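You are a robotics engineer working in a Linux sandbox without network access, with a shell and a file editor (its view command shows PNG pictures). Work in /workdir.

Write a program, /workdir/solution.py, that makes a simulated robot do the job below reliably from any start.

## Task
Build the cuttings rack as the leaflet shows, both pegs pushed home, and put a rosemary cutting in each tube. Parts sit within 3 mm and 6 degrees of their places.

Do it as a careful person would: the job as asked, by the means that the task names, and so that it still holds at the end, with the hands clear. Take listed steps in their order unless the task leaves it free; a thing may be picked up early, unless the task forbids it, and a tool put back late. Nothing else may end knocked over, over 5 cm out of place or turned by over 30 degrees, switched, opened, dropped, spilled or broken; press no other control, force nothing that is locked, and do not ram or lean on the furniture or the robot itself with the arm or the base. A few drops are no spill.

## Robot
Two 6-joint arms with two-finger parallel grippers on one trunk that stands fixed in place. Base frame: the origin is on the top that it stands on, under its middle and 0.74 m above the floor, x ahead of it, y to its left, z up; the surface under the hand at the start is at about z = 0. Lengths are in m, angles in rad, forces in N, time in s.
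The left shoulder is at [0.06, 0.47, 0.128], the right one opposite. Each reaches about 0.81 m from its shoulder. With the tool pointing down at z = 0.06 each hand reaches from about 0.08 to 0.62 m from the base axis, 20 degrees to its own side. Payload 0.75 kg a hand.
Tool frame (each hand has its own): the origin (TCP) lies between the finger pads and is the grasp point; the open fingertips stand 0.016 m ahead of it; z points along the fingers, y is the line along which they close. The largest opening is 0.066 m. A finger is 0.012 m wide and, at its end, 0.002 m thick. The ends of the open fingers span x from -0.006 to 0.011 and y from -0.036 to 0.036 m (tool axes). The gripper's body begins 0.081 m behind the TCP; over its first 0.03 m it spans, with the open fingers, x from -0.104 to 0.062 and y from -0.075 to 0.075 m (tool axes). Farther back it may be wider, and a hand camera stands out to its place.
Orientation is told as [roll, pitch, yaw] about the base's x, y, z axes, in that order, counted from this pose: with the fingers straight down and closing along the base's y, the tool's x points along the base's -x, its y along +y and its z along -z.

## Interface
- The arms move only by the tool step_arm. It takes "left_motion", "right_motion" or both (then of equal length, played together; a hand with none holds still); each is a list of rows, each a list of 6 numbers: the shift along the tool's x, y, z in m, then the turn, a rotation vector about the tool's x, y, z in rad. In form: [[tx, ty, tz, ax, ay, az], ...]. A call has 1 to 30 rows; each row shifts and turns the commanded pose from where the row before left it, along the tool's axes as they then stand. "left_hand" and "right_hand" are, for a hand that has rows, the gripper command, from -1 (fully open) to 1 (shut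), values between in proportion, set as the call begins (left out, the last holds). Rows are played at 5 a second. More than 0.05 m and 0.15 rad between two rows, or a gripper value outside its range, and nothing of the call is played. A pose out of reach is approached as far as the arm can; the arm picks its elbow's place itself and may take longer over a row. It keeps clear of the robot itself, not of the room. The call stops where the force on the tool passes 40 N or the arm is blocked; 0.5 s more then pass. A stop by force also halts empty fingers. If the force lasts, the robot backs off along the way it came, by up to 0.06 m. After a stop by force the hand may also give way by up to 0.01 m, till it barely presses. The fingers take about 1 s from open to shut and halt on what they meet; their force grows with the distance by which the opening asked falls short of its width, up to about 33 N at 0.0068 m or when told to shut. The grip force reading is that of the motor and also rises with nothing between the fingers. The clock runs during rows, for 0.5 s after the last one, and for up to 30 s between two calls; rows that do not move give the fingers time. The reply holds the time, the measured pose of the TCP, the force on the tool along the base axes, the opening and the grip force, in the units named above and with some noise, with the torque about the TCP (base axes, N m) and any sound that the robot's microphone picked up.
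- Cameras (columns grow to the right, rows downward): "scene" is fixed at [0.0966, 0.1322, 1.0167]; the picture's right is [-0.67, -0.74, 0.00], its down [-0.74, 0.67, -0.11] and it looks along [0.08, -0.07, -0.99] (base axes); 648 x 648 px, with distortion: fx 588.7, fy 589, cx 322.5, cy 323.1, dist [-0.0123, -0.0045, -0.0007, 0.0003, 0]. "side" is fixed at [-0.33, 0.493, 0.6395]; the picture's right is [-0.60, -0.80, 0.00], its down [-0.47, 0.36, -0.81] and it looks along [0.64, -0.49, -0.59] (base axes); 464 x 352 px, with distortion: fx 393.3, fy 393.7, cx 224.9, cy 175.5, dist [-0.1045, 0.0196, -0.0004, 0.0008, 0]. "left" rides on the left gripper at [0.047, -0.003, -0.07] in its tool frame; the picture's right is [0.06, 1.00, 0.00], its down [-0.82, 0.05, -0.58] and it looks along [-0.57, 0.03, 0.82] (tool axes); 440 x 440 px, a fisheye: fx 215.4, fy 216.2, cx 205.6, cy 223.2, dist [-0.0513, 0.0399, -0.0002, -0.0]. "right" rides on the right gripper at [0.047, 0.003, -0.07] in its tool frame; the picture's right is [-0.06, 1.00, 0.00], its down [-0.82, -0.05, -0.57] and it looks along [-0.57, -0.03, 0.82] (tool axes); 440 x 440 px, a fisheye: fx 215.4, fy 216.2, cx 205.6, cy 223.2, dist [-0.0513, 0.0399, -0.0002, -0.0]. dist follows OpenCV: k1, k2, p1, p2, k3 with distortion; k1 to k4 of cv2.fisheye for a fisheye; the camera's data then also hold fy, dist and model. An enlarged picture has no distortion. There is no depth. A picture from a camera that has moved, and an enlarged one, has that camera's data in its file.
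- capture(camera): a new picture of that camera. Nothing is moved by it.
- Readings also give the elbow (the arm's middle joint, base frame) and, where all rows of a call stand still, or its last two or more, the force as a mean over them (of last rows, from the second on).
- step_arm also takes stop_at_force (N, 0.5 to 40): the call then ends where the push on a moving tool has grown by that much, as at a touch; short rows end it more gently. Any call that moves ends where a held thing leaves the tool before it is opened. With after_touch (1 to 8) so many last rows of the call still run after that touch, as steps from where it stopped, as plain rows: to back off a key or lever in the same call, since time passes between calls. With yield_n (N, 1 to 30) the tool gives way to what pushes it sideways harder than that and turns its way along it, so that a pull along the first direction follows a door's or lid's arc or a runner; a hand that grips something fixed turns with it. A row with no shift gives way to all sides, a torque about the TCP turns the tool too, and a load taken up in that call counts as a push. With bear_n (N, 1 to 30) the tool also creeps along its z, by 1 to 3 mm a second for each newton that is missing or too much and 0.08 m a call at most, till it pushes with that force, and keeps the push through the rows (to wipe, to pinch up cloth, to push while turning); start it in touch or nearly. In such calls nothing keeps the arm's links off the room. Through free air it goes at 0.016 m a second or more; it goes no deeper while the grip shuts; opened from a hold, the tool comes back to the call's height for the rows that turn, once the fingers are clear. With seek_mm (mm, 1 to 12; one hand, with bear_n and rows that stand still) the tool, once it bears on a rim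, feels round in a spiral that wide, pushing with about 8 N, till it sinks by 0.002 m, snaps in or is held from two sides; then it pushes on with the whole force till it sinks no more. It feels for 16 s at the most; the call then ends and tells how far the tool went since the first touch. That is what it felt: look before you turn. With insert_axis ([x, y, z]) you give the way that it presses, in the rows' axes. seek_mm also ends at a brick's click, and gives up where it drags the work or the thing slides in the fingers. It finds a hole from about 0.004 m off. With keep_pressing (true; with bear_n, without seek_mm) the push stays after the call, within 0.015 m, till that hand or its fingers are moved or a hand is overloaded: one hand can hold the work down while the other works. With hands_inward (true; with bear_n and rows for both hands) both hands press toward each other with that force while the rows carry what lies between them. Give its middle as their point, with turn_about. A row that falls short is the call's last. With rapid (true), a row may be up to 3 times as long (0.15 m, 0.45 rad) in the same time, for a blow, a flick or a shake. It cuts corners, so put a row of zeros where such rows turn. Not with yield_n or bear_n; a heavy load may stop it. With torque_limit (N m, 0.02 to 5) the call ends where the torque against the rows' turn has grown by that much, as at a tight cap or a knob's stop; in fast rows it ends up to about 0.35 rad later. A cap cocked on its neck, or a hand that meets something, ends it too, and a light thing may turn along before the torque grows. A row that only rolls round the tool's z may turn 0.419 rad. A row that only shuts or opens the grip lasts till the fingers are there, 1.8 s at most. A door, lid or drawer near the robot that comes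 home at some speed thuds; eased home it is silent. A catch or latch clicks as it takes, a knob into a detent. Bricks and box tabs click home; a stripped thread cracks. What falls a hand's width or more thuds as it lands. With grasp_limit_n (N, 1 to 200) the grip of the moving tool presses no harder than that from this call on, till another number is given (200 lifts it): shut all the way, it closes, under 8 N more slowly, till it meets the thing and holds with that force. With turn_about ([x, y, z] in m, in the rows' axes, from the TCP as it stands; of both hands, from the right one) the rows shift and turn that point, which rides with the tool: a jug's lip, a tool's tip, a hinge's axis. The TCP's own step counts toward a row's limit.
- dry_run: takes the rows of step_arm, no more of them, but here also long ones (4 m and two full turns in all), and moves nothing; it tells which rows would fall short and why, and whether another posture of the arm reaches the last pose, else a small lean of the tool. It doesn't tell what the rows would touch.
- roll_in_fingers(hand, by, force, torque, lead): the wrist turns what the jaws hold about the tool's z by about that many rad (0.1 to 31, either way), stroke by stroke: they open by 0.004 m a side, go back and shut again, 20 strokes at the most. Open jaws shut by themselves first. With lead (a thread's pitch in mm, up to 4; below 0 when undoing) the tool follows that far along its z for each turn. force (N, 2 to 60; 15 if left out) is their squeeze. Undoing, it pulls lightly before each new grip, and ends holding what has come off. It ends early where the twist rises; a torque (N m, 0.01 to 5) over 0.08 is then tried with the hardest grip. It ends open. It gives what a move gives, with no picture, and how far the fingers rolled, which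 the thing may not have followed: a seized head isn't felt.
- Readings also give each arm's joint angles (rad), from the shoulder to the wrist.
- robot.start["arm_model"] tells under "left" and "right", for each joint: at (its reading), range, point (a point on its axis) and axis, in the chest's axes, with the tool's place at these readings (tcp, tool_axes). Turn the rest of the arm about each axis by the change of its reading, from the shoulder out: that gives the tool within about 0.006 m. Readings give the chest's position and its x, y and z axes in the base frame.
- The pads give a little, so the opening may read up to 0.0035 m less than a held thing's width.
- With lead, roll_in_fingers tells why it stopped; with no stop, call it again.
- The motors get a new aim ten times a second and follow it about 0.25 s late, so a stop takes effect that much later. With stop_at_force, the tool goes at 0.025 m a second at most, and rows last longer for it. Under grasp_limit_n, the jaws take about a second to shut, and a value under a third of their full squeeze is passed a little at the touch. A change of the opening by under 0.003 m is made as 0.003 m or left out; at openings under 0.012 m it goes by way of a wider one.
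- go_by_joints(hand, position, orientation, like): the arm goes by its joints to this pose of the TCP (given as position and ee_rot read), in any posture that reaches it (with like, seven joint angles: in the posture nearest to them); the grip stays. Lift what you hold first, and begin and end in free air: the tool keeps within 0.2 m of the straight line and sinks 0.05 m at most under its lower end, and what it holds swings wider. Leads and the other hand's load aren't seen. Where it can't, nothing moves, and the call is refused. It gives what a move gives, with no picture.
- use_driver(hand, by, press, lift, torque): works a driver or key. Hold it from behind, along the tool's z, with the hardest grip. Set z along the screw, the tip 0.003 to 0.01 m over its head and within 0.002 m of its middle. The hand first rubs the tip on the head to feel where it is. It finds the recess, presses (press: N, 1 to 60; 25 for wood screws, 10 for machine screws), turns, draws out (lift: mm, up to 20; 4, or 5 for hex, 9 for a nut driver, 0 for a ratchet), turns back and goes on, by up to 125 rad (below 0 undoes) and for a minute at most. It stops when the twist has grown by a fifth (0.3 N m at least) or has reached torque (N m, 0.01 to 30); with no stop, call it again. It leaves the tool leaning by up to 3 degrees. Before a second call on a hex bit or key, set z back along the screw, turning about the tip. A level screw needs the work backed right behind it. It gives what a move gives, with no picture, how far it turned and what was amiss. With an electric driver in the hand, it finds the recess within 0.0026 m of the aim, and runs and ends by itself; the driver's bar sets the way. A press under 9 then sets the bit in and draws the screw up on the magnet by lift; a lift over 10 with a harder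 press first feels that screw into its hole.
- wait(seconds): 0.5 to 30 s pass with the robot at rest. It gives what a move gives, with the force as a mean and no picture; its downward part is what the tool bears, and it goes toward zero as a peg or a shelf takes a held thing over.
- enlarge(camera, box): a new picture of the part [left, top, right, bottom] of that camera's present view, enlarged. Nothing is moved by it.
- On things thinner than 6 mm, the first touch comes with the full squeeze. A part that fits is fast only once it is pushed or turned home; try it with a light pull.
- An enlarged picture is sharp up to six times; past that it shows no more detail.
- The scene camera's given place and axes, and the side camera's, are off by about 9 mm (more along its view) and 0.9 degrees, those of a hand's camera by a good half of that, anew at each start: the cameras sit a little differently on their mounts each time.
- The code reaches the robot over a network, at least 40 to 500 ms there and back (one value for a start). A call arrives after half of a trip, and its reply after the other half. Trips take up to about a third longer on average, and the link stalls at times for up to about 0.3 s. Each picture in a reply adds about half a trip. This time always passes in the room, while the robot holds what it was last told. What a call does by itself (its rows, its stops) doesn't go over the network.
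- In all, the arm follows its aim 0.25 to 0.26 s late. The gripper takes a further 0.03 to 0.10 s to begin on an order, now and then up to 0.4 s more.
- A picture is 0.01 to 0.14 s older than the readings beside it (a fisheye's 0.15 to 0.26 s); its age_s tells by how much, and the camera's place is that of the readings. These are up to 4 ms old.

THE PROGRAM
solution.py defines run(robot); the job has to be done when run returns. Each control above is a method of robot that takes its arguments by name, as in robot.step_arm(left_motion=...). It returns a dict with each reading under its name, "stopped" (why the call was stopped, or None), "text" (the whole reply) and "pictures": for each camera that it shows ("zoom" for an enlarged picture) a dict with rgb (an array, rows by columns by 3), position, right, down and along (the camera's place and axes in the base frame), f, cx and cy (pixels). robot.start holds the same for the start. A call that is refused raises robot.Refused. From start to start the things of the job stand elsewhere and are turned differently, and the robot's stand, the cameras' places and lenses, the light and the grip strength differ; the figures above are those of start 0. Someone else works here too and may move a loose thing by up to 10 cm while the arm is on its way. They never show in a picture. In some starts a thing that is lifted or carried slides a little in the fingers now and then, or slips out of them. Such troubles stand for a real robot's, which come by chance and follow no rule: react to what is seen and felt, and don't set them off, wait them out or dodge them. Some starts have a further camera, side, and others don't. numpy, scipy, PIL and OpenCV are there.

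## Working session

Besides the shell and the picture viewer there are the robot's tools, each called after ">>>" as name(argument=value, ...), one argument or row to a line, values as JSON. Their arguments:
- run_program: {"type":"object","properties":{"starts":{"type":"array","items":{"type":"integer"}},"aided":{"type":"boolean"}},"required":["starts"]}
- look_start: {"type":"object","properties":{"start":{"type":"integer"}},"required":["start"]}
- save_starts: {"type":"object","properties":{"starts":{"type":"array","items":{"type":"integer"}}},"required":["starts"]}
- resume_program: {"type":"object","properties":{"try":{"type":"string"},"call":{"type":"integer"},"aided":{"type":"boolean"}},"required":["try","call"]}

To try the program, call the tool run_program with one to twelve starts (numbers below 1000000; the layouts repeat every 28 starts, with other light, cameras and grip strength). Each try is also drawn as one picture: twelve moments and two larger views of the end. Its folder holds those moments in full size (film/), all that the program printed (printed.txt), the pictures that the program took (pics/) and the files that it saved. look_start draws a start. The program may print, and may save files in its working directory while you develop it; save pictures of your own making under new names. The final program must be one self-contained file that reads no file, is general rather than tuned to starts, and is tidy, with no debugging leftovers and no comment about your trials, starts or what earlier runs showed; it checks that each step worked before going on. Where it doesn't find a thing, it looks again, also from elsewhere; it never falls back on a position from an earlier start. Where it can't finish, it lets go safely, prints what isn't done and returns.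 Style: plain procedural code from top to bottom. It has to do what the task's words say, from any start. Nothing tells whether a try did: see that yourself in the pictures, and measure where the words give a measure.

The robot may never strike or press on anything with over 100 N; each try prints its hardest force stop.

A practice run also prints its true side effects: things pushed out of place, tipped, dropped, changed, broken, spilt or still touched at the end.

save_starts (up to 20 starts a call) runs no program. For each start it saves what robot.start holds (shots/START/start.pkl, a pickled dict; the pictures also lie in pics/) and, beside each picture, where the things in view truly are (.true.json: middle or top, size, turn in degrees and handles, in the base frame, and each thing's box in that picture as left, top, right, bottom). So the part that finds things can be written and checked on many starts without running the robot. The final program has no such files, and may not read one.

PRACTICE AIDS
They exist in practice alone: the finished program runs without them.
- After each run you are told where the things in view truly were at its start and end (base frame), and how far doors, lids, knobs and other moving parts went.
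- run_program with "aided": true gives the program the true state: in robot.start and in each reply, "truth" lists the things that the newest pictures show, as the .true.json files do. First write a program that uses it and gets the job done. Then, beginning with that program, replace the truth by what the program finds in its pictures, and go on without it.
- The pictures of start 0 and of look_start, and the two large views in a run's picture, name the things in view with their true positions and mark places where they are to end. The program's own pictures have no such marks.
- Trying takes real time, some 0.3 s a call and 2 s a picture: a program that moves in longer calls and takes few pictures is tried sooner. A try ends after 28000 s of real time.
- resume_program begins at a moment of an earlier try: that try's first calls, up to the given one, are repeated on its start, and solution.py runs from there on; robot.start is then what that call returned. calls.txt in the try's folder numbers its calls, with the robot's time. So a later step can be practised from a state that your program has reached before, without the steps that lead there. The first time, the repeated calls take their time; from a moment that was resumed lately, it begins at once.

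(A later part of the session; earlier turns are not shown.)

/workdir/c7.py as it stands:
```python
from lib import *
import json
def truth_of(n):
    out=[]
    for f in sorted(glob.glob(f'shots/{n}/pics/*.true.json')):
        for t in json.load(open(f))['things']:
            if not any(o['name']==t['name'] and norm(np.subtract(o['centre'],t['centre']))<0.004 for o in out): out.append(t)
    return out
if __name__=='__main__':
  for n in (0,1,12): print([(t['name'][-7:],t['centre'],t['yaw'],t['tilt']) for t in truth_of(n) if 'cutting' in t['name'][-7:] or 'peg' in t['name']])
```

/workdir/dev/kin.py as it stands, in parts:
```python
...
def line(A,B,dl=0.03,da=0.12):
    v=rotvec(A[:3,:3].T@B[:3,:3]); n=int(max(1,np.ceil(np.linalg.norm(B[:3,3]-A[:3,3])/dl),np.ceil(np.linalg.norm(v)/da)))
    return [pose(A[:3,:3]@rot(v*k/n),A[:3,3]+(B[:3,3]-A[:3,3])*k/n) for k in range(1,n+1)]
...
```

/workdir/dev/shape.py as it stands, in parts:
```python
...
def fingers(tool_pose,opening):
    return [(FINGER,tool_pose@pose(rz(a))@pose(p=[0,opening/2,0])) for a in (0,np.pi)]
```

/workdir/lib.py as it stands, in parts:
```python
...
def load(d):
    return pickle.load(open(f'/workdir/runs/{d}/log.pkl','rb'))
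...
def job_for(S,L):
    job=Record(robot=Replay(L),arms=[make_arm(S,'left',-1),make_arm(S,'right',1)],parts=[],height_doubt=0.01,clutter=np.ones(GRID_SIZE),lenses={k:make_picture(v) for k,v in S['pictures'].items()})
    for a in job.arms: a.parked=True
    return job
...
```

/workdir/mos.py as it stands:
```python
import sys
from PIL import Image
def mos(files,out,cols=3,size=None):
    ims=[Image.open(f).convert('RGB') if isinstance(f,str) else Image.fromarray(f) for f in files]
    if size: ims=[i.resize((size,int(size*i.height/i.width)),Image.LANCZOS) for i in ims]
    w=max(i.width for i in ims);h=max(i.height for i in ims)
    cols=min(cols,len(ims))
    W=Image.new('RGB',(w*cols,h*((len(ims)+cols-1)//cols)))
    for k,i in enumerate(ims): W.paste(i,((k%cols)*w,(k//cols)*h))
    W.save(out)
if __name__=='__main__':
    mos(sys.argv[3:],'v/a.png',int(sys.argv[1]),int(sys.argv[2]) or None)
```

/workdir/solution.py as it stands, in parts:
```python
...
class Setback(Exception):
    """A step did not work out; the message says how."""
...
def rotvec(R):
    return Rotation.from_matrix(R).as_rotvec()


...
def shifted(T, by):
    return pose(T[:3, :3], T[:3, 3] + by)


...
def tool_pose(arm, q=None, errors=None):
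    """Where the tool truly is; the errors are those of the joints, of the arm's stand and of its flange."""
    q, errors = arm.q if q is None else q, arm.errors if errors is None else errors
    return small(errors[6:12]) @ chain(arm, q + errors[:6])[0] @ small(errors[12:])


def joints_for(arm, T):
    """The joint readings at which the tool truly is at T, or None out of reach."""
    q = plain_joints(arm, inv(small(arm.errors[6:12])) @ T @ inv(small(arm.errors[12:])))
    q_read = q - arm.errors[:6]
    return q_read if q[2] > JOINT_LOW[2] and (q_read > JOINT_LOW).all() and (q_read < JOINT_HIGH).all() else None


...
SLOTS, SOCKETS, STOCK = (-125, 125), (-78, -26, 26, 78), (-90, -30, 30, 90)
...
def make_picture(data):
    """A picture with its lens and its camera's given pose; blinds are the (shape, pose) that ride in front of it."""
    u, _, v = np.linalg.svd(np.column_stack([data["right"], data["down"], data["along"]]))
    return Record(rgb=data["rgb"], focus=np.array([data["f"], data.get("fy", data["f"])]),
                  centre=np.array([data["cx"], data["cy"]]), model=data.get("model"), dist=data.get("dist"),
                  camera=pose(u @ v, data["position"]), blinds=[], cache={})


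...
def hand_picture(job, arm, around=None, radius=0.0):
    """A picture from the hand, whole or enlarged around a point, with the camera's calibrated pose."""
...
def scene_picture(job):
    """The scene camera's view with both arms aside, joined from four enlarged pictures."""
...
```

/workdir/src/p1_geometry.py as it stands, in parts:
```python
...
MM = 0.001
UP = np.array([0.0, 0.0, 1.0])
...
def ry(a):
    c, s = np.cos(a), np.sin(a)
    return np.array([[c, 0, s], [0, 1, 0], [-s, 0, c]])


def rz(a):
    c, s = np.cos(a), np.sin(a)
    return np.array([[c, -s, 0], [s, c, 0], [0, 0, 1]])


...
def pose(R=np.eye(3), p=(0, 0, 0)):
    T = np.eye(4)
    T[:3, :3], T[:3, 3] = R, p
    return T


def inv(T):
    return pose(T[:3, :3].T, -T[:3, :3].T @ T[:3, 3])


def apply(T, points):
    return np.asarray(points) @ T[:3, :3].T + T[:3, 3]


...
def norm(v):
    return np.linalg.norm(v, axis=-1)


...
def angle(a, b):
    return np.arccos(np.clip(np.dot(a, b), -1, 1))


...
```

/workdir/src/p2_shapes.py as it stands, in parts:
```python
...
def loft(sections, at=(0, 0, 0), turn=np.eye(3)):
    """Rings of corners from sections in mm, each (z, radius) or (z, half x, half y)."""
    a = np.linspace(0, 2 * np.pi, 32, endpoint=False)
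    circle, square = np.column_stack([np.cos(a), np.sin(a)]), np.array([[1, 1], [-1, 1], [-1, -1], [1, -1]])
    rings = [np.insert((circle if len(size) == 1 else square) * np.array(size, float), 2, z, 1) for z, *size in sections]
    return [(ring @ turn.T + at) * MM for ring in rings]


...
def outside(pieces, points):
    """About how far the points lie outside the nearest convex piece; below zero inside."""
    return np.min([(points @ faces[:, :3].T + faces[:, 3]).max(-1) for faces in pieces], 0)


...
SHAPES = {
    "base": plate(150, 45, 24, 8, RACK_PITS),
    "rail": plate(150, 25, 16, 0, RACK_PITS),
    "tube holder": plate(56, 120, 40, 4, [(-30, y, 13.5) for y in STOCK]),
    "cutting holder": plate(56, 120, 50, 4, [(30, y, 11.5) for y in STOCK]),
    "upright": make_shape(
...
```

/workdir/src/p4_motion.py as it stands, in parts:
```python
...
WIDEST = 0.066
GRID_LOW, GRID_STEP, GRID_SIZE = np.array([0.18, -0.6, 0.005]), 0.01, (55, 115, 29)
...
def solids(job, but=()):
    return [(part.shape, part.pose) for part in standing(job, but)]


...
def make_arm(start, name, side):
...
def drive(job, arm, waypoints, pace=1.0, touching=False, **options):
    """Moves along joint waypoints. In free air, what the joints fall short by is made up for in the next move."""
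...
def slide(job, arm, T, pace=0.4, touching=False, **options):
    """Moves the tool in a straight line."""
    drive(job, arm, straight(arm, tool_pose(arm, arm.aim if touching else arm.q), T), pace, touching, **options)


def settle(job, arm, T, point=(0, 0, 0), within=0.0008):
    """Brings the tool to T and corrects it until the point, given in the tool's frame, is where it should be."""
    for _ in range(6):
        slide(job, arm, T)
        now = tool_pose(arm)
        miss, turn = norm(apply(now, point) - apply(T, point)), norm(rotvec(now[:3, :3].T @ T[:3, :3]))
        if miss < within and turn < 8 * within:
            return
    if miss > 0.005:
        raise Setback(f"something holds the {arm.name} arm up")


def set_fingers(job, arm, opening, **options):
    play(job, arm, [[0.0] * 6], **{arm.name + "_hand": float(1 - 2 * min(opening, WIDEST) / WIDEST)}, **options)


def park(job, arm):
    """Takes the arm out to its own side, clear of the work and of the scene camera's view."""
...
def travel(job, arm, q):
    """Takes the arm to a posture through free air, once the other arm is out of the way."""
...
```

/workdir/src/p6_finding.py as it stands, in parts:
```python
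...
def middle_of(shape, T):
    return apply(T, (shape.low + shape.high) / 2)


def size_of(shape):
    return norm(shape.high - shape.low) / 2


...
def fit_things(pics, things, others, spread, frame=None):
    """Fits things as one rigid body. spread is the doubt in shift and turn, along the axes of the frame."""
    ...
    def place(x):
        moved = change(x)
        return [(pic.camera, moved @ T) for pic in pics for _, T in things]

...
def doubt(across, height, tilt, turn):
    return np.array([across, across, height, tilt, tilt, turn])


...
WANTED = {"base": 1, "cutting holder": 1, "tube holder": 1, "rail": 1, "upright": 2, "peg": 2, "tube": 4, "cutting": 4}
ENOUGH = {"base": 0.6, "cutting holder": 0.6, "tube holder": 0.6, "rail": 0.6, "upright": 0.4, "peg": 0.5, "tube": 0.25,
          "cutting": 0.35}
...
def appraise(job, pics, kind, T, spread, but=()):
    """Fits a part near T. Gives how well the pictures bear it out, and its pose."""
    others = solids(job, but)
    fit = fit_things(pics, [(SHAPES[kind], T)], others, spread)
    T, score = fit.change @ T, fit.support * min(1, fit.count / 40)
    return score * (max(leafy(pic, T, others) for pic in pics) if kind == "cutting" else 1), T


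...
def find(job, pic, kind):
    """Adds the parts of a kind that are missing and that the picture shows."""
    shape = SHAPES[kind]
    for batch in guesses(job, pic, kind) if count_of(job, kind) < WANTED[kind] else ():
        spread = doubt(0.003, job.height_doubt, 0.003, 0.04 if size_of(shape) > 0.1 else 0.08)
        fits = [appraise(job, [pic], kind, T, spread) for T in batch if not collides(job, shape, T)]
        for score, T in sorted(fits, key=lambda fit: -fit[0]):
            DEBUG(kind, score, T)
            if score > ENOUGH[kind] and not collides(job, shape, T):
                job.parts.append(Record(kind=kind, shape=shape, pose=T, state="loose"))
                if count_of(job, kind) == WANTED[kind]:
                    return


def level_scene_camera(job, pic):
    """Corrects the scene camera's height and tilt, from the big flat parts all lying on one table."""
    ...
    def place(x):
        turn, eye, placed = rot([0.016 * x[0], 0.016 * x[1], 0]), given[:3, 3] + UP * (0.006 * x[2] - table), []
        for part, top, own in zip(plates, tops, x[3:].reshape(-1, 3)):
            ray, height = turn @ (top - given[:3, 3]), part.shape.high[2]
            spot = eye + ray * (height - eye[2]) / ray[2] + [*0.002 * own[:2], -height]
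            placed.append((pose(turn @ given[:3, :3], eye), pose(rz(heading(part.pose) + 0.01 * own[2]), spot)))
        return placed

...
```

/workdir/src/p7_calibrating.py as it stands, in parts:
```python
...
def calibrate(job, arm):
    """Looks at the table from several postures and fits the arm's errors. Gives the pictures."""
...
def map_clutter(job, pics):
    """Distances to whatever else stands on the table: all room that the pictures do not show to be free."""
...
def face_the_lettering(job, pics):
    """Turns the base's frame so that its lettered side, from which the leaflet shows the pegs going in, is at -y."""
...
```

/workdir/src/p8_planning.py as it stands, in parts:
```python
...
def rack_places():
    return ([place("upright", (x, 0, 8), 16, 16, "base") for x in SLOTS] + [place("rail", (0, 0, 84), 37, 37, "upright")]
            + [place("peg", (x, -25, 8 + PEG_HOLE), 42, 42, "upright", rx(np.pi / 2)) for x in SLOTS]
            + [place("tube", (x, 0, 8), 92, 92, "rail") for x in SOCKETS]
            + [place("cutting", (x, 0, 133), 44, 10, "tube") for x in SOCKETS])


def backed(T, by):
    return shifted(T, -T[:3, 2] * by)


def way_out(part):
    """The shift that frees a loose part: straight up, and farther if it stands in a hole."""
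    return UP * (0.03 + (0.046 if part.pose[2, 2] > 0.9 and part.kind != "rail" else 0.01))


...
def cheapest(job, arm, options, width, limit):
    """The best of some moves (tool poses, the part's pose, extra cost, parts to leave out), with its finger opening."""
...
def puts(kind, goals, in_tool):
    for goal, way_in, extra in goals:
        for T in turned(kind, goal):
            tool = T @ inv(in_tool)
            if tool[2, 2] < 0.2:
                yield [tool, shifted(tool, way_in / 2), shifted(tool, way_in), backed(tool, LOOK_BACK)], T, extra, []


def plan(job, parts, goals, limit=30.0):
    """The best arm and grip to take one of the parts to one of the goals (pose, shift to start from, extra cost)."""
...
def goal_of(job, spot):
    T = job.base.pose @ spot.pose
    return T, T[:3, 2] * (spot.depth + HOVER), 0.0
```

```bash
cd /workdir; cat > c8.py <<'E'
from lib import *
from c7 import truth_of
def true_job(n):
    S=pickle.load(open(f'shots/{n}/start.pkl','rb')); job=job_for(S,[]); tr=truth_of(n); filled=np.zeros(GRID_SIZE,bool)
    pts=GRID_LOW + GRID_STEP * np.moveaxis(np.indices(GRID_SIZE), 0, -1)
    def add(kind,R,c): 
        sh=SHAPES[kind]; job.parts.append(Record(kind=kind,shape=sh,pose=pose(R,np.array(c)-R@((sh.low+sh.high)/2)),state='loose',misses=0))
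    ups=[t for t in tr if t['name']=='oak upright']; H={}
    for t in ups:
        left=t['centre'][2]<0.085; H[left]=np.array(t['centre'])*[1,1,0]+([-0.06,0.03,0] if left else [-0.06,-0.03,0])
    for left in (True,False):
        if left not in H: H[left]=H[not left]+[0,0.49 if left else -0.49,0]
        R=rz(-np.pi/2); k='tube holder' if left else 'cutting holder'; add(k,R,H[left]+[0,0,0.02 if left else 0.025]); h=job.parts[-1]
        for kind in ('upright','tube'):
            for at in STOCKED.get((k,kind),[]): job.parts.append(Record(kind=kind,shape=SHAPES[kind],pose=h.pose@pose(p=np.array(at)*MM),state='loose',misses=0))
    for t in tr:
        a=np.radians(t['yaw'])
        if t['name']=='slate base': add('base',rz(a),t['centre']); job.base=job.parts[-1]; job.base.state='set'
        if t['name']=='oak rail': add('rail',rz(a),t['centre'])
        if t['name']=='walnut peg': add('peg',rz(a-np.pi/2)@ry(np.pi/2),t['centre'])
        if t['name']=='corked cutting': add('cutting',rz(a-np.pi/2)@ry(np.pi/2) if t['tilt']>45 else np.eye(3),[*t['centre'][:2],0.0145 if t['tilt']>45 else t['centre'][2]])
        if t['name']=='water tank': filled|=(norm(pts[...,:2]-t['centre'][:2])<0.04)&(pts[...,2]<0.12)
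    yc=(H[True][1]+H[False][1])/2; x0=H[True][0]+0.175
    filled|=(pts[...,0]>x0)&(np.abs(pts[...,1]-yc)<0.19)
    job.clutter = GRID_STEP * np.where(filled, 0.5 - distance_transform_edt(filled), distance_transform_edt(~filled) - 0.5)
    return job
if __name__=='__main__':
  for n in map(int,sys.argv[1:]):
    job=true_job(n); t=time.time(); out=[]; spots=rack_places()
    while spots:
        kind=spots[0].kind; same=[s for s in spots if s.kind==kind]
        spot=min(same,key=lambda s:(job.base.pose@s.pose)[1,3]*(1 if kind=='tube' else -1)); spots=[s for s in spots if s is not spot]
        parts=[p for p in job.parts if p.kind==kind and p.state=='loose']
        if not parts: out.append('-'); continue
        b=plan(job,parts,[goal_of(job,spot)])
        if b.arm is None: out.append(kind[0].upper()+'!!'+str([middle_of(p.shape,p.pose)[:2].round(2).tolist() for p in parts])); p=parts[0]
        else:
            lean=round(np.degrees(angle(b.hold.in_tool[:3,2],-UP))); out.append(f'{kind[0]}{b.arm.name[0].upper()}{lean}:{b.cost:.1f}'); p=b.pick.parts[0]
        p.pose=job.base.pose@spot.pose; p.state='set'
    print(n,' '.join(out),'%.0fs'%(time.time()-t),flush=True)
E
(python c8.py $(seq 0 13) > /tmp/o1 2>&1 &  python c8.py $(seq 14 27) >/tmp/o2 2>&1; wait); cat /tmp/o1 /tmp/o2
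```

```text
0 uL0:0.0 uR0:0.2 rL0:0.0 pL90:1.4 pR90:0.5 tL0:0.0 tL0:0.0 tL0:0.0 tL0:0.0 cR60:0.3 C!![[0.27, -0.07], [0.47, -0.16], [0.37, -0.22]] C!![[0.47, -0.16], [0.37, -0.22]] C!![[0.37, -0.22]] 4s
1 uL0:0.2 uR0:0.2 rL0:0.0 pL90:1.2 pR105:1.6 tL30:0.3 tL15:0.0 tL0:0.0 tL0:0.1 cL75:1.4 cR75:2.8 cR90:3.8 C!![[0.31, -0.27]] 7s
2 uL0:0.1 uR15:0.1 rL0:0.0 pL90:1.7 pR90:0.5 tL0:0.0 tL0:0.0 tL0:0.0 tL0:0.0 cL45:0.3 cR75:2.2 cR75:2.4 cR75:1.7 4s
3 uL0:0.1 uR0:0.2 rL0:0.0 pL90:1.8 pR90:0.5 tL15:0.1 tL15:0.0 tL0:0.0 tL0:0.0 cR60:1.7 cR75:3.6 cR75:3.1 cR75:2.7 5s
4 uL0:0.0 uR15:0.2 rL0:0.0 pL90:0.9 pR90:0.5 tL15:0.0 tL0:0.0 tL0:0.0 tL0:0.0 cL60:0.6 cL90:1.2 cR60:2.2 cR90:3.1 4s
5 uL0:0.0 uR15:0.2 rR15:4.4 pL90:1.2 pR90:0.5 tL15:0.2 tL15:0.0 tL0:0.0 tL0:0.0 cR60:0.3 cR90:2.0 cR90:12.3 C!![[0.08, 0.0]] 6s
6 uL0:0.0 uR0:0.2 rL0:0.0 pL105:4.0 pR90:0.4 tL15:0.0 tL0:0.0 tL0:0.0 tL0:0.0 cL75:0.6 cR60:0.5 cR60:0.9 cR60:1.0 3s
7 uL0:0.1 uR0:0.0 rR0:0.0 pR90:0.9 pR60:1.9 tR45:0.7 tL45:0.6 tL30:0.3 tL30:0.2 cR60:0.7 cR75:1.1 cR90:1.6 cR75:1.9 5s
8 uL0:0.2 uR0:0.2 rL0:0.4 pL90:2.7 pR90:0.5 tL15:0.2 tL15:0.0 tL0:0.0 tL0:0.1 cR60:0.2 cR60:0.9 cR75:18.5 C!![[0.12, -0.22]] 4s
9 uL0:0.0 uR0:0.2 rR15:0.2 pL90:0.9 pR90:0.4 tL15:0.2 tL15:0.0 tL0:0.0 tL0:0.0 cR45:1.2 cR90:1.0 cR90:1.2 cR75:1.2 6s
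10 uL0:0.0 uR0:0.2 rL15:0.5 pL90:1.0 pR90:0.5 tL30:0.2 tL15:0.2 tL15:0.0 tL0:0.0 cR60:0.2 cR75:2.7 cR75:5.4 cR75:12.0 6s
11 uL0:0.1 uR0:0.2 rR15:0.2 pL60:2.6 pR90:0.5 tL15:0.1 tL15:0.0 tL0:0.0 tL0:0.0 cR60:0.5 cR75:2.3 cR75:4.0 C!![[0.3, -0.17]] 6s
12 uL0:0.1 uR30:0.4 rL0:0.0 pL90:0.6 P!![[0.24, 0.43]] tL0:0.0 tL0:0.0 tL0:0.0 tL15:0.1 cR60:0.5 cR60:2.3 cR75:9.9 C!![[0.29, -0.08]] 5s
13 uL0:0.0 uR0:0.2 rL0:0.1 P!![[0.28, 0.23], [0.29, -0.23]] pR90:0.4 tL30:0.2 tL15:0.1 tL15:0.0 tL0:0.0 cR75:1.3 cR90:2.2 cR90:3.2 cR75:10.6 7s
14 uL0:0.1 uR0:0.2 rL0:0.0 pL90:1.1 pR90:0.6 tL15:0.0 tL0:0.0 tL0:0.0 tL0:0.0 cR60:0.8 cR75:2.1 cR75:1.8 cR75:2.4 5s
15 uL0:0.0 uR15:0.2 rL0:0.0 pL90:1.2 P!![[0.28, -0.14]] tL15:0.0 tL0:0.0 tL0:0.0 tL0:0.0 cR60:0.2 cR75:1.3 cR75:1.9 cR60:3.8 5s
16 uL0:0.1 uR0:0.1 rL15:0.2 pL90:2.2 pR90:0.4 tL30:0.2 tL15:0.0 tL0:0.0 tL0:0.0 cL75:1.3 C!![[0.3, -0.32], [0.14, -0.23], [0.46, -0.27]] cR75:2.5 C!![[0.46, -0.27]] 6s
17 uL0:0.0 uR15:0.2 rL0:1.2 pL90:0.8 pR90:0.5 tL15:0.0 tL0:0.0 tL0:0.0 tL0:0.0 cL75:0.4 cR60:1.0 C!![[0.5, -0.19], [0.29, -0.22]] C!![[0.29, -0.22]] 3s
18 uL0:0.1 uR0:0.2 rR30:2.7 pL105:4.1 pR90:0.5 tL15:0.1 tL15:0.0 tL0:0.0 tL0:0.1 cL75:1.4 cR60:1.7 C!![[0.24, -0.28], [0.52, -0.2]] cR75:21.5 6s
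19 uL0:0.0 uR0:0.2 rL0:0.0 pL90:1.6 pR90:0.8 tL15:0.1 tL0:0.0 tL0:0.0 tL0:0.0 cL75:1.2 cR60:1.0 cL90:2.5 cR75:5.7 4s
20 uL0:0.0 uR0:0.2 rR15:0.2 pL90:1.0 pR90:0.5 tL30:0.2 tL15:0.1 tL15:0.0 tL0:0.0 cL75:0.5 cR75:5.2 C!![[0.23, -0.32], [0.3, -0.33]] C!![[0.3, -0.33]] 7s
21 uL0:0.0 uR0:0.2 rL0:0.0 pL90:1.0 pR90:0.5 tL30:0.2 tL15:0.0 tL0:0.0 tL0:0.0 cR90:1.5 cR90:2.8 cR75:4.4 cR90:12.8 6s
22 uL0:0.1 uR30:0.6 rL0:0.0 pL90:0.4 pL90:2.3 tL0:0.0 tL0:0.0 tL0:0.0 tL15:0.1 cL60:0.7 cR60:1.0 cR75:1.4 C!![[0.16, -0.07]] 3s
23 uL0:0.0 uR30:0.5 rL0:0.0 pL90:1.1 pL90:1.9 tL0:0.0 tL0:0.0 tL0:0.0 tL15:0.1 cL75:0.9 cR60:0.3 cL75:3.9 C!![[0.54, -0.06]] 3s
24 uL0:0.2 uR0:0.1 rL0:0.0 pL75:3.6 pR90:1.1 tL15:0.0 tL0:0.0 tL0:0.0 tL0:0.0 cR45:1.6 cR60:0.6 cR75:3.2 cR75:2.4 5s
25 uL0:0.0 uR0:0.2 rL0:0.0 pL90:0.8 pR90:0.6 tL30:0.2 tL15:0.1 tL15:0.0 tL0:0.0 cR75:12.1 cR90:17.6 C!![[0.17, -0.26], [0.33, -0.33]] C!![[0.33, -0.33]] 7s
26 uL0:0.0 uR0:0.2 rL15:7.0 pL105:3.1 pR90:0.5 tL30:0.2 tL15:0.1 tL15:0.0 tL0:0.0 cL75:0.9 cR75:2.1 cR75:1.4 cR75:3.0 6s
27 uL0:0.0 uR0:0.2 rL0:0.0 pL90:1.7 pR90:0.5 tL15:0.0 tL0:0.0 tL0:0.0 tL0:0.0 cR60:0.6 cR60:1.3 cL90:2.6 cL90:2.3 4s
```

```bash
cd /workdir; cat > c9.py <<'E'
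from c8 import *
ims=[]
for n in range(28):
    job=true_job(n); out=[]; im=np.full((300,420,3),255,np.uint8)
    def px(P): return np.column_stack([(0.45-P[:,1])*440,(0.63-P[:,0])*440]).astype(np.int32)
    h=(job.clutter[:,:,2]<0); I=np.argwhere(h); 
    for u in px(GRID_LOW[:2]+I*GRID_STEP): cv2.circle(im,tuple(u.tolist()),2,(200,200,255),-1)
    for p in sorted(job.parts,key=lambda p:p.pose[2,3]):
        if p.kind=='cutting':
            ring=apply(p.pose,np.vstack(loft([(0,14.5),(14,14.5)])))
            g=min((outside(o.shape.solids,apply(inv(o.pose),ring)).min(),o.kind) for o in job.parts if o is not p and o.kind in('cutting holder','base','cutting','tube holder'))
            if g[0]<0.025: out.append(f'{g[0]*1000:.0f}{g[1][0] if g[1]!="cutting holder" else ""}')
            for z0,z1,c,w in ((-.044,0,(0,0,0),1),(0.003,.011,(200,120,0),12),(.018,.053,(0,150,0),5)): cv2.line(im,*map(lambda u:tuple(u.tolist()),px(apply(p.pose,[[0,0,z0],[0,0,z1]]))),c,w)
        else: cv2.polylines(im,[cv2.convexHull(px(apply(p.pose,p.shape.corners)))],True,(0,0,0) if p.kind!='base' else (255,0,0))
    cv2.putText(im,str(n),(5,25),0,0.8,(0,0,0),2); ims.append(im)
    print(n,out,end='; ')
mos(ims,'v/a.png',5,380)
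E
python c9.py
```

```text
0 ['4', '13', '8']; 1 ['1', '22c', '17']; 2 []; 3 []; 4 []; 5 ['25b']; 6 ['25c']; 7 []; 8 ['8']; 9 ['18c', '16c']; 10 ['15c', '15']; 11 ['5']; 12 ['1']; 13 ['14']; 14 ['14']; 15 ['22', '21']; 16 ['2', '6']; 17 ['2']; 18 ['9']; 19 ['25']; 20 ['3', '10c']; 21 ['5c', '-0c']; 22 ['14']; 23 ['11']; 24 ['15c', '20']; 25 ['11', '21', '19', '10']; 26 ['16']; 27 ['5c', '21c']; 
```

View /workdir/v/a.png

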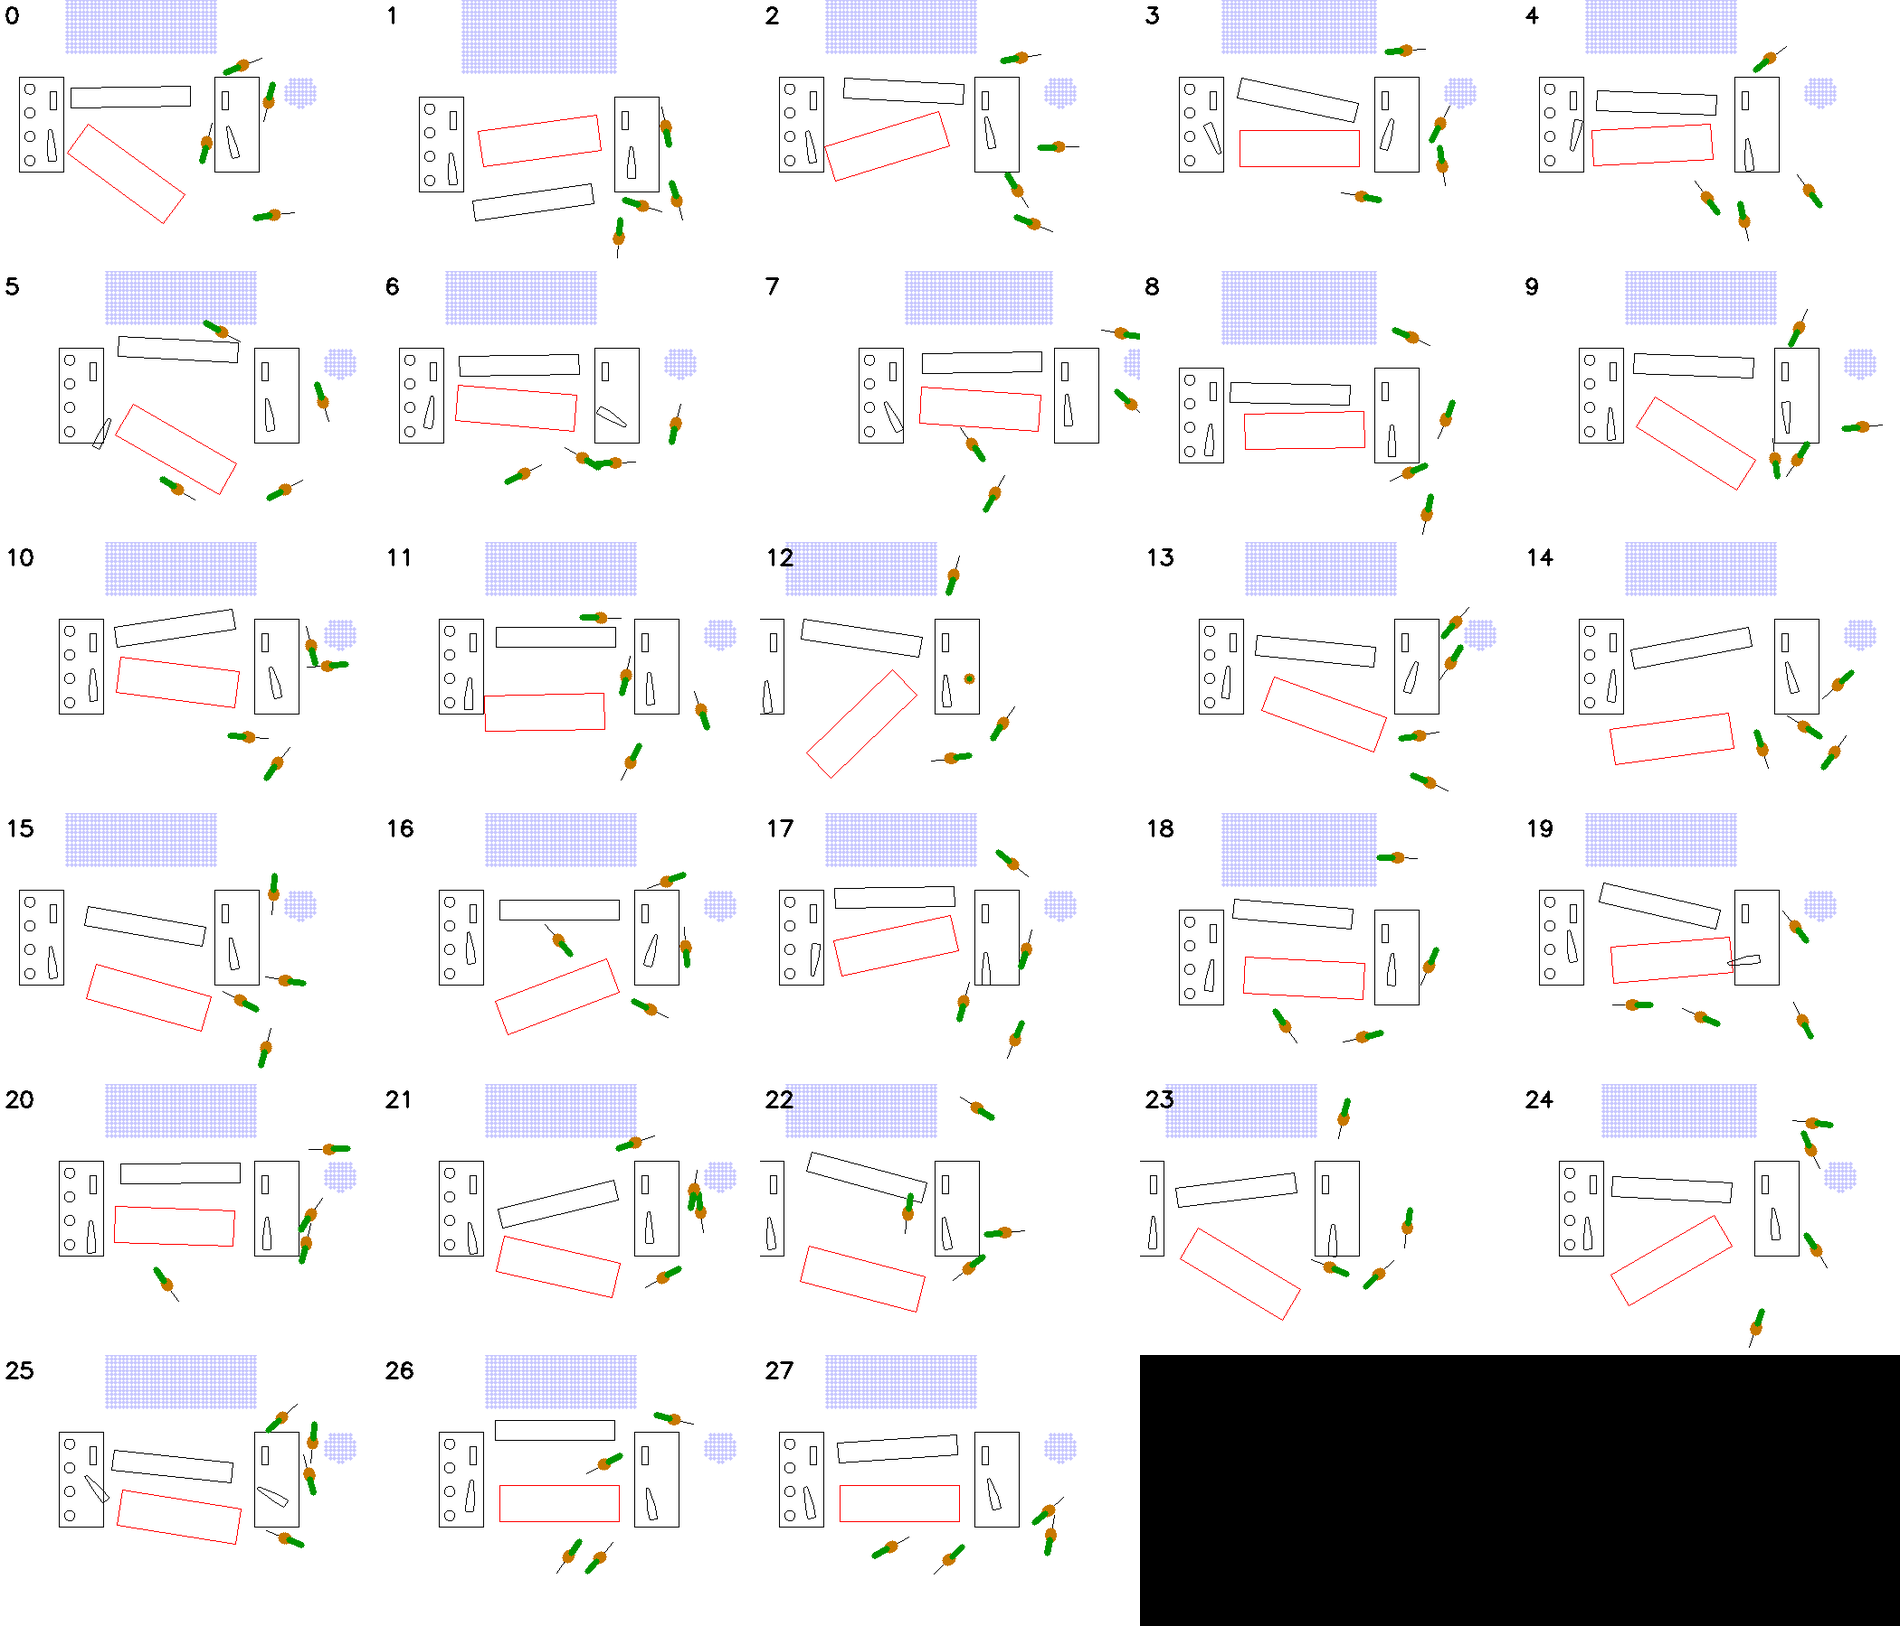

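```bash
cd /workdir; python - <<'E'
s=open('/workdir/src/p4_motion.py').read()
a=s.index('def settle('); b=s.index('def set_fingers')
s=s[:a]+s[b:]
open('/workdir/src/p4_motion.py','w').write(s)
s=open('/workdir/src/p6_finding.py').read()
s=s.replace('state="loose"))','state="loose", misses=0))')
open('/workdir/src/p6_finding.py','w').write(s)
E
cat > src/p9_handling.py <<'E'
# ---------------------------------------------------------------- handling

SQUEEZE = {"upright": 30, "rail": 30, "peg": 30, "tube": 14, "cutting": 10}
TIPS = {"upright": [(0, 0, 0)], "rail": [(x * MM, 0, 0) for x in SLOTS], "peg": [(0, 0, -0.052)], "tube": [(0, 0, 0)],
        "cutting": [(0, 0, -0.01)]}


def look_at(job, arm, part, across):
    """Measures a loose part from the hand."""
    spread = doubt(across, 0.001, 0.006 if part.kind == "rail" else 0.025, min(0.15, across / size_of(part.shape)))
    score, T = appraise(job, [hand_picture(job, arm)], part.kind, part.pose, spread, [part])
    DEBUG('look', part.kind, score, (T - part.pose)[:3, 3] * 1000, np.degrees(rotvec(T[:3, :3] @ part.pose[:3, :3].T)))
    if score < 0.8 * ENOUGH[part.kind]:
        part.state = "lost"
        raise Setback(f"the {part.kind} is not where it was")
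    part.pose = T


def measure_grip(job, arm, pic):
    """Measures how the held part sits in the fingers."""
    part, tool = arm.held, tool_pose(arm, pic.q)
    spread = np.array([0.003, 0.0007, 0.003, 0.015, 0.03 if part.kind == "rail" else 0.08, 0.015])
    fit = fit_things([pic], [(part.shape, tool @ arm.in_tool)], solids(job), spread, tool @ pose(p=arm.hold.pad))
    DEBUG('grip', part.kind, fit.support, fit.count, fit.x * spread * [1000, 1000, 1000, 57, 57, 57])
    if fit.support < 0.8 * ENOUGH[part.kind] or arm.opening < arm.hold.width - 0.006:
        raise Setback(f"the {part.kind} is not in the fingers as it was")
    arm.in_tool = inv(tool) @ fit.change @ tool @ arm.in_tool


def pick_up(job, choice):
    """Looks at the chosen part from near by, grips it, lifts it and checks that it came along."""
    arm, hold, part = choice.arm, choice.hold, choice.pick.parts[0]
    part.pose = choice.pick.pose
    set_fingers(job, arm, WIDEST)
    travel(job, arm, joints_for(arm, backed(part.pose @ inv(hold.in_tool), LOOK_BACK)))
    look_at(job, arm, part, 0.004)
    set_fingers(job, arm, choice.pick.opening)
    slide(job, arm, backed(part.pose @ inv(hold.in_tool), 0.03))
    look_at(job, arm, part, 0.0015)
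    for back in (0.018, 0.008, 0.0):
        slide(job, arm, backed(part.pose @ inv(hold.in_tool), back))
    found = inv(tool_pose(arm)) @ part.pose
    miss = apply(found @ inv(hold.in_tool), hold.pad) - hold.pad
    DEBUG('arrive', miss * 1000)
    if norm(miss) > 0.005:
        raise Setback(f"the fingers did not get round the {part.kind}")
    set_fingers(job, arm, 0.0, grasp_limit_n=SQUEEZE[part.kind])
    DEBUG('closed', arm.opening * 1000)
    if not hold.width - 0.006 < arm.opening < hold.width + 0.004:
        raise Setback(f"the fingers did not close on the {part.kind}")
    arm.held, arm.hold, arm.in_tool, part.state = part, hold, shifted(hold.in_tool, miss * [1, 0, 1]), "held"
    slide(job, arm, shifted(tool_pose(arm), way_out(part)))
    measure_grip(job, arm, hand_picture(job, arm))


def rack_of(job):
    return [part for part in job.parts if part.state == "set"]


def in_hand(arm):
    return [(arm.held.shape, tool_pose(arm) @ arm.in_tool)] if arm.held else []


def measure_rack(job, arm, pic):
    """Measures where the rack stands now."""
    rack = rack_of(job)
    firm = [part for part in rack if part.kind in ("base", "upright", "rail")]
    fit = fit_things([pic], [(part.shape, part.pose) for part in firm], solids(job, firm) + in_hand(arm),
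                     doubt(0.003, 0.001, 0.002, 0.02))
    DEBUG('rack', fit.support, fit.count, fit.x * [3, 3, 1, 0.11, 0.11, 1.1])
    if fit.support < 0.5:
        raise Setback("the rack is not where it was")
    for part in rack:
        part.pose = fit.change @ part.pose


def take_aim(job, arm, spot, local):
    """Measures the held part, the rack and the parts that are to take it. Gives the pose where it is to end."""
    pic = hand_picture(job, arm)
    measure_grip(job, arm, pic)
    measure_rack(job, arm, pic)
    goal = job.base.pose @ local
    takers = [other for other in job.places if other.kind == spot.into
              and ("rail" in (spot.kind, spot.into) or other.pose[0, 3] == spot.pose[0, 3])]
    if not takers:
        return goal
    things = [(other.part.shape, job.base.pose @ other.pose) for other in takers]
    fit = fit_things([pic], things, solids(job, [other.part for other in takers]) + in_hand(arm),
                     doubt(0.001, 0.0005, 0.003, 0.004), pose(p=apply(goal, TIPS[spot.kind]).mean(0)))
    DEBUG('taker', fit.support, fit.count, fit.x * [1, 1, 0.5, 0.17, 0.17, 0.23])
    return fit.change @ goal if fit.support > 0.8 * ENOUGH[spot.into] else goal


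def progress(arm, goal):
    """How far the held part still has to go in, and by how much its tips miss sideways."""
    tips = np.array(TIPS[arm.held.kind])
    off = apply(inv(goal) @ tool_pose(arm) @ arm.in_tool, tips) - tips
    return off[:, 2].mean(), norm(off[:, :2]).max()


def bring(job, arm, goal, height, touching=False):
    slide(job, arm, goal @ pose(p=UP * height) @ inv(arm.in_tool), 0.3 if touching else 0.4, touching)
    DEBUG('bring', height * 1000, np.array(progress(arm, goal)) * 1000, job.robot.last[arm.name + '_force'] @ goal[:3, :3])
    return progress(arm, goal)


def feed(job, arm, goal, until, step, lag):
    """Feeds the held part in to a height. The aim runs ahead of it by lag at most, which bounds the push."""
    asked = height = progress(arm, goal)[0]
    while height > until + 0.0006:
        if height - asked > lag:
            return False
        asked -= np.clip(min(asked - until + 0.001, step - (height - asked)), 0.0025, None)
        height = bring(job, arm, goal, asked, True)[0]
    return True


def set_in(job, arm, spot):
    """Takes the held part to its place, lines it up and feeds it in."""
    kind = spot.kind
    put = cheapest(job, arm, puts(kind, [goal_of(job, spot)], arm.in_tool), arm.hold.width, 60.0)
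    if put.pose is None:
        raise Setback(f"the {kind} cannot be set in from this grip")
    local = inv(job.base.pose) @ put.pose
    travel(job, arm, joints_for(arm, put.pose @ pose(p=UP * (spot.depth + HOVER)) @ inv(arm.in_tool)))
    goal = take_aim(job, arm, spot, local)
    for _ in range(5):
        bring(job, arm, goal, spot.mouth + 0.012)
        goal = take_aim(job, arm, spot, local)
        for _ in range(4):
            bring(job, arm, goal, spot.mouth + 0.007)
            if bring(job, arm, goal, spot.mouth + 0.003)[1] < 0.0013:
                break
            bring(job, arm, goal, spot.mouth + 0.012)
        if feed(job, arm, goal, spot.mouth - 0.005, 0.006, 0.005) and feed(job, arm, goal, 0.0, 0.015, 0.007):
            return put.opening
        hand_picture(job, arm)
    raise Setback(f"the {kind} does not go in")


def let_go(job, arm, opening):
    """Opens the fingers without a jerk and draws the hand back."""
    part = arm.held
    part.pose, part.state, arm.held = tool_pose(arm) @ arm.in_tool, "loose", None
    drive(job, arm, [arm.q])
    set_fingers(job, arm, opening)
    slide(job, arm, backed(tool_pose(arm), LOOK_BACK))
    return part


def check_seat(job, arm, part, spot):
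    """Looks whether a part that was let go sits in its place."""
    set_fingers(job, arm, WIDEST)
    pic = hand_picture(job, arm)
    measure_rack(job, arm, pic)
    goal = job.base.pose @ spot.pose
    score, part.pose = appraise(job, [pic], part.kind, goal, doubt(0.002, 0.002, 0.015, 0.015), [part])
    off = inv(goal) @ part.pose
    DEBUG('seat', score, off[:3, 3] * 1000, np.degrees(rotvec(off[:3, :3])))
    part.state, spot.part = "set", part


E
cat > src/pz_main.py <<'E'
# ---------------------------------------------------------------- the job

def get_ready(job):
    """Finds the parts, calibrates both arms and maps what else stands on the table."""
    pic = scene_picture(job)
    for kind in WANTED:
        find(job, pic, kind)
        if kind == "rail":
            level_scene_camera(job, pic)
    job.base = next(part for part in job.parts if part.kind == "base")
    job.base.state = "set"
    pics = [pic] + [seen for arm in job.arms for seen in calibrate(job, arm)]
    map_clutter(job, pics)
    face_the_lettering(job, pics)


def fill(job, spot):
    parts = [part for part in job.parts if part.kind == spot.kind and part.state == "loose"]
    choice = plan(job, parts, [goal_of(job, spot)])
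    if choice.arm is None:
        raise Setback("no plan")
    DEBUG('plan', spot.kind, choice.arm.name, choice.cost, np.degrees(angle(choice.hold.in_tool[:3, 2], -UP)))
    pick_up(job, choice)
    opening = set_in(job, choice.arm, spot)
    check_seat(job, choice.arm, let_go(job, choice.arm, opening), spot)


def build(robot):
    start = robot.start
    job = Record(robot=robot, arms=[make_arm(start, "left", -1), make_arm(start, "right", 1)], parts=[], base=None,
                 places=rack_places(), height_doubt=0.01,
                 lenses={name: make_picture(data) for name, data in start["pictures"].items()},
                 clutter=np.zeros(GRID_SIZE) + GRID_LOW[2] + GRID_STEP * np.arange(GRID_SIZE[2]) - 0.15)
    robot.job = job
    get_ready(job)
    for kind in TURNS:
        spots = [spot for spot in job.places if spot.kind == kind]
        for spot in sorted(spots, key=lambda spot: goal_of(job, spot)[0][1, 3] * (1 if kind == "tube" else -1)):
            fill(job, spot)
    for arm in job.arms:
        park(job, arm)
E
cat > dev/rec.py <<'E'


# ---- development recorder (not part of the final program)
import pickle, time, traceback, copy
np.set_printoptions(precision=2, suppress=True, linewidth=200)
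class Recorder:
    def __init__(s, robot): s.r=robot; s.start=robot.start; s.Refused=robot.Refused; s.log=[]; s.time=0; s.job=None; s.n=0; s.last=robot.start
    def __getattr__(s, name):
        def call(**kw):
            r=getattr(s.r,name)(**kw); s.log.append((name,kw,dict(r))); s.n+=1
            if 'left_position' in r: s.time=r['time']; s.last=r
            return r
        return call
    def dump(s): pickle.dump((dict(s.start),s.log),open('log.pkl','wb'))
REC=[]; LINES=[]
def fmt(v):
    if isinstance(v,(float,np.floating)): return '%.2f'%v
    if isinstance(v,np.ndarray) and v.shape==(4,4): return str(v[:3,3]*1000)
    return str(v)
def DEBUG(*a):
    r=REC[0]; LINES.append('%d t%.0f '%(r.n,r.time)+' '.join(map(fmt,a)))
    if a[0] in('look','grip','rack','seat','plan','setback'):
        j=r.job; r.log.append(('mark',a,copy.deepcopy(dict(parts=[(p.kind,p.state,p.pose) for p in j.parts],arms=[{k:(v.kind if k=='held' and v else v) for k,v in vars(m).items()} for m in j.arms]))))
def run(robot):
    robot=Recorder(robot); REC.append(robot); t0=time.time()
    try: build(robot)
    except Exception: LINES.append(traceback.format_exc()); print(traceback.format_exc()[-300:])
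    try: robot.capture(camera='scene')
    except Exception: pass
    robot.dump(); open('debug.txt','w').write('\n'.join(LINES)+'\n'); print('t',robot.time,round(time.time()-t0))
    j=robot.job; j.robot=None; pickle.dump(j,open('job.pkl','wb'))
E
cat > mk.sh <<'E'
cd /workdir; cat src/p*.py dev/rec.py > solution.py; python -c "import ast;ast.parse(open('solution.py').read())"
E
sh mk.sh; python -m pyflakes solution.py 2>/dev/null | head
```

```text
(no output)
```

>>> run_program(
  starts=[2,3],
  aided=true,
)

```text
start 2: the program ran to its end; ended at 510 s after 224 calls; force stops 0; side effects: rack key0 is still touched; picture: runs/013_start2/film.png
truly, at the start (base frame, m): slate base middle [0.262, 0.131, 0.012], turned -73.0 degrees; oak rail middle [0.401, 0.088, 0.008], turned -93.0 degrees; oak upright middle [0.376, 0.315, 0.081], turned -90.0 degrees; walnut peg middle [0.261, 0.324, 0.05], turned -80.0 degrees; clear tube middle [0.226, 0.375, 0.067], turned -90.0 degrees; clear tube middle [0.286, 0.375, 0.067], turned -90.0 degrees; clear tube middle [0.346, 0.375, 0.067], turned -90.0 degrees; clear tube middle [0.406, 0.375, 0.067], turned -90.0 degrees; oak upright middle [0.376, -0.115, 0.091], turned -90.0 degrees; walnut peg middle [0.296, -0.126, 0.06], turned -79.0 degrees; corked cutting middle [0.065, -0.24, 0.015], turned 157.0 degrees; corked cutting middle [0.26, -0.303, 0.014], turned -178.0 degrees; corked cutting middle [0.485, -0.208, 0.015], turned -170.0 degrees; corked cutting middle [0.149, -0.198, 0.015], turned 122.0 degrees; rack leaflet middle [0.611, 0.07, 0.133], turned -89.0 degrees; water tank middle [0.399, -0.305, 0.05], turned -90.0 degrees
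truly, at the end (base frame, m): slate base middle [0.265, 0.132, 0.012], turned -75.0 degrees; oak rail middle [0.271, 0.133, 0.094], turned -76.0 degrees; oak upright middle [0.237, 0.253, 0.066], turned -75.0 degrees; walnut peg middle [0.201, 0.242, 0.107], turned -74.0 degrees; clear tube middle [0.226, 0.375, 0.067], turned -90.0 degrees; clear tube middle [0.286, 0.375, 0.067], turned -90.0 degrees; clear tube middle [0.346, 0.375, 0.067], turned -90.0 degrees; clear tube middle [0.406, 0.375, 0.067], turned -90.0 degrees; oak upright middle [0.3, 0.012, 0.066], turned -75.0 degrees; walnut peg middle [0.296, -0.126, 0.06], turned -79.0 degrees; corked cutting middle [0.065, -0.24, 0.015], turned 157.0 degrees; corked cutting middle [0.26, -0.303, 0.014], turned -178.0 degrees; corked cutting middle [0.485, -0.208, 0.015], turned -170.0 degrees; corked cutting middle [0.149, -0.198, 0.015], turned 122.0 degrees; waterer base middle [0.309, -0.65, 0.022], turned -90.0 degrees; pipe cross middle [0.284, -0.415, 0.021], turned -90.0 degrees
 File "solution.py", line 1359, in build
    fill(job, spot)
    ~~~~^^^^^^^^^^^
  File "solution.py", line 1344, in fill
    opening = set_in(job, choice.arm, spot)
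  File "solution.py", line 1296, in set_in
    raise Setback(f"the {kind} does not go in")
<run_path>.Setback: the peg does not go in

t 508.4 544

start 3: the program ran to its end; ended at 255 s after 111 calls; force stops 0; side effects: none; picture: runs/013_start3/film.png
truly, at the start (base frame, m): slate base middle [0.256, 0.05, 0.012], turned -90.0 degrees; oak rail middle [0.377, 0.053, 0.008], turned -102.0 degrees; oak upright middle [0.376, 0.265, 0.081], turned -90.0 degrees; walnut peg middle [0.281, 0.265, 0.05], turned 112.0 degrees; clear tube middle [0.226, 0.325, 0.067], turned -90.0 degrees; clear tube middle [0.286, 0.325, 0.067], turned -90.0 degrees; clear tube middle [0.346, 0.325, 0.067], turned -90.0 degrees; clear tube middle [0.406, 0.325, 0.067], turned -90.0 degrees; oak upright middle [0.376, -0.165, 0.091], turned -90.0 degrees; walnut peg middle [0.292, -0.173, 0.06], turned -105.0 degrees; corked cutting middle [0.32, -0.306, 0.015], turned -117.0 degrees; corked cutting middle [0.136, -0.104, 0.015], turned -11.0 degrees; corked cutting middle [0.503, -0.219, 0.015], turned -175.0 degrees; corked cutting middle [0.211, -0.31, 0.015], turned 99.0 degrees; rack leaflet middle [0.58, 0.108, 0.133], turned -97.0 degrees; water tank middle [0.399, -0.355, 0.05], turned -90.0 degrees
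truly, at the end (base frame, m): slate base middle [0.256, 0.05, 0.012], turned -90.0 degrees; oak rail middle [0.38, 0.023, 0.008], turned -102.0 degrees; oak upright middle [0.256, 0.175, 0.065], turned -90.0 degrees; walnut peg middle [0.281, 0.265, 0.05], turned 112.0 degrees; clear tube middle [0.226, 0.325, 0.067], turned -90.0 degrees; clear tube middle [0.286, 0.325, 0.067], turned -90.0 degrees; clear tube middle [0.346, 0.325, 0.067], turned -90.0 degrees; clear tube middle [0.406, 0.325, 0.067], turned -90.0 degrees; oak upright middle [0.256, -0.075, 0.065], turned -90.0 degrees; walnut peg middle [0.292, -0.173, 0.06], turned -105.0 degrees; corked cutting middle [0.32, -0.306, 0.015], turned -117.0 degrees; corked cutting middle [0.136, -0.104, 0.015], turned -11.0 degrees; corked cutting middle [0.503, -0.219, 0.015], turned -175.0 degrees; corked cutting middle [0.211, -0.31, 0.015], turned 99.0 degrees; rack leaflet middle [0.58, 0.108, 0.133], turned -97.0 degrees; waterer base middle [0.309, -0.7, 0.022], turned -90.0 degrees
choice)
    ~~~~~~~^^^^^^^^^^^^^
  File "solution.py", line 1197, in pick_up
    look_at(job, arm, part, 0.0015)
    ~~~~~~~^^^^^^^^^^^^^^^^^^^^^^^^
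  File "solution.py", line 1173, in look_at
    raise Setback(f"the {part.kind} is not where it was")
<run_path>.Setback: the rail is not where it was

t 253.8 277
```

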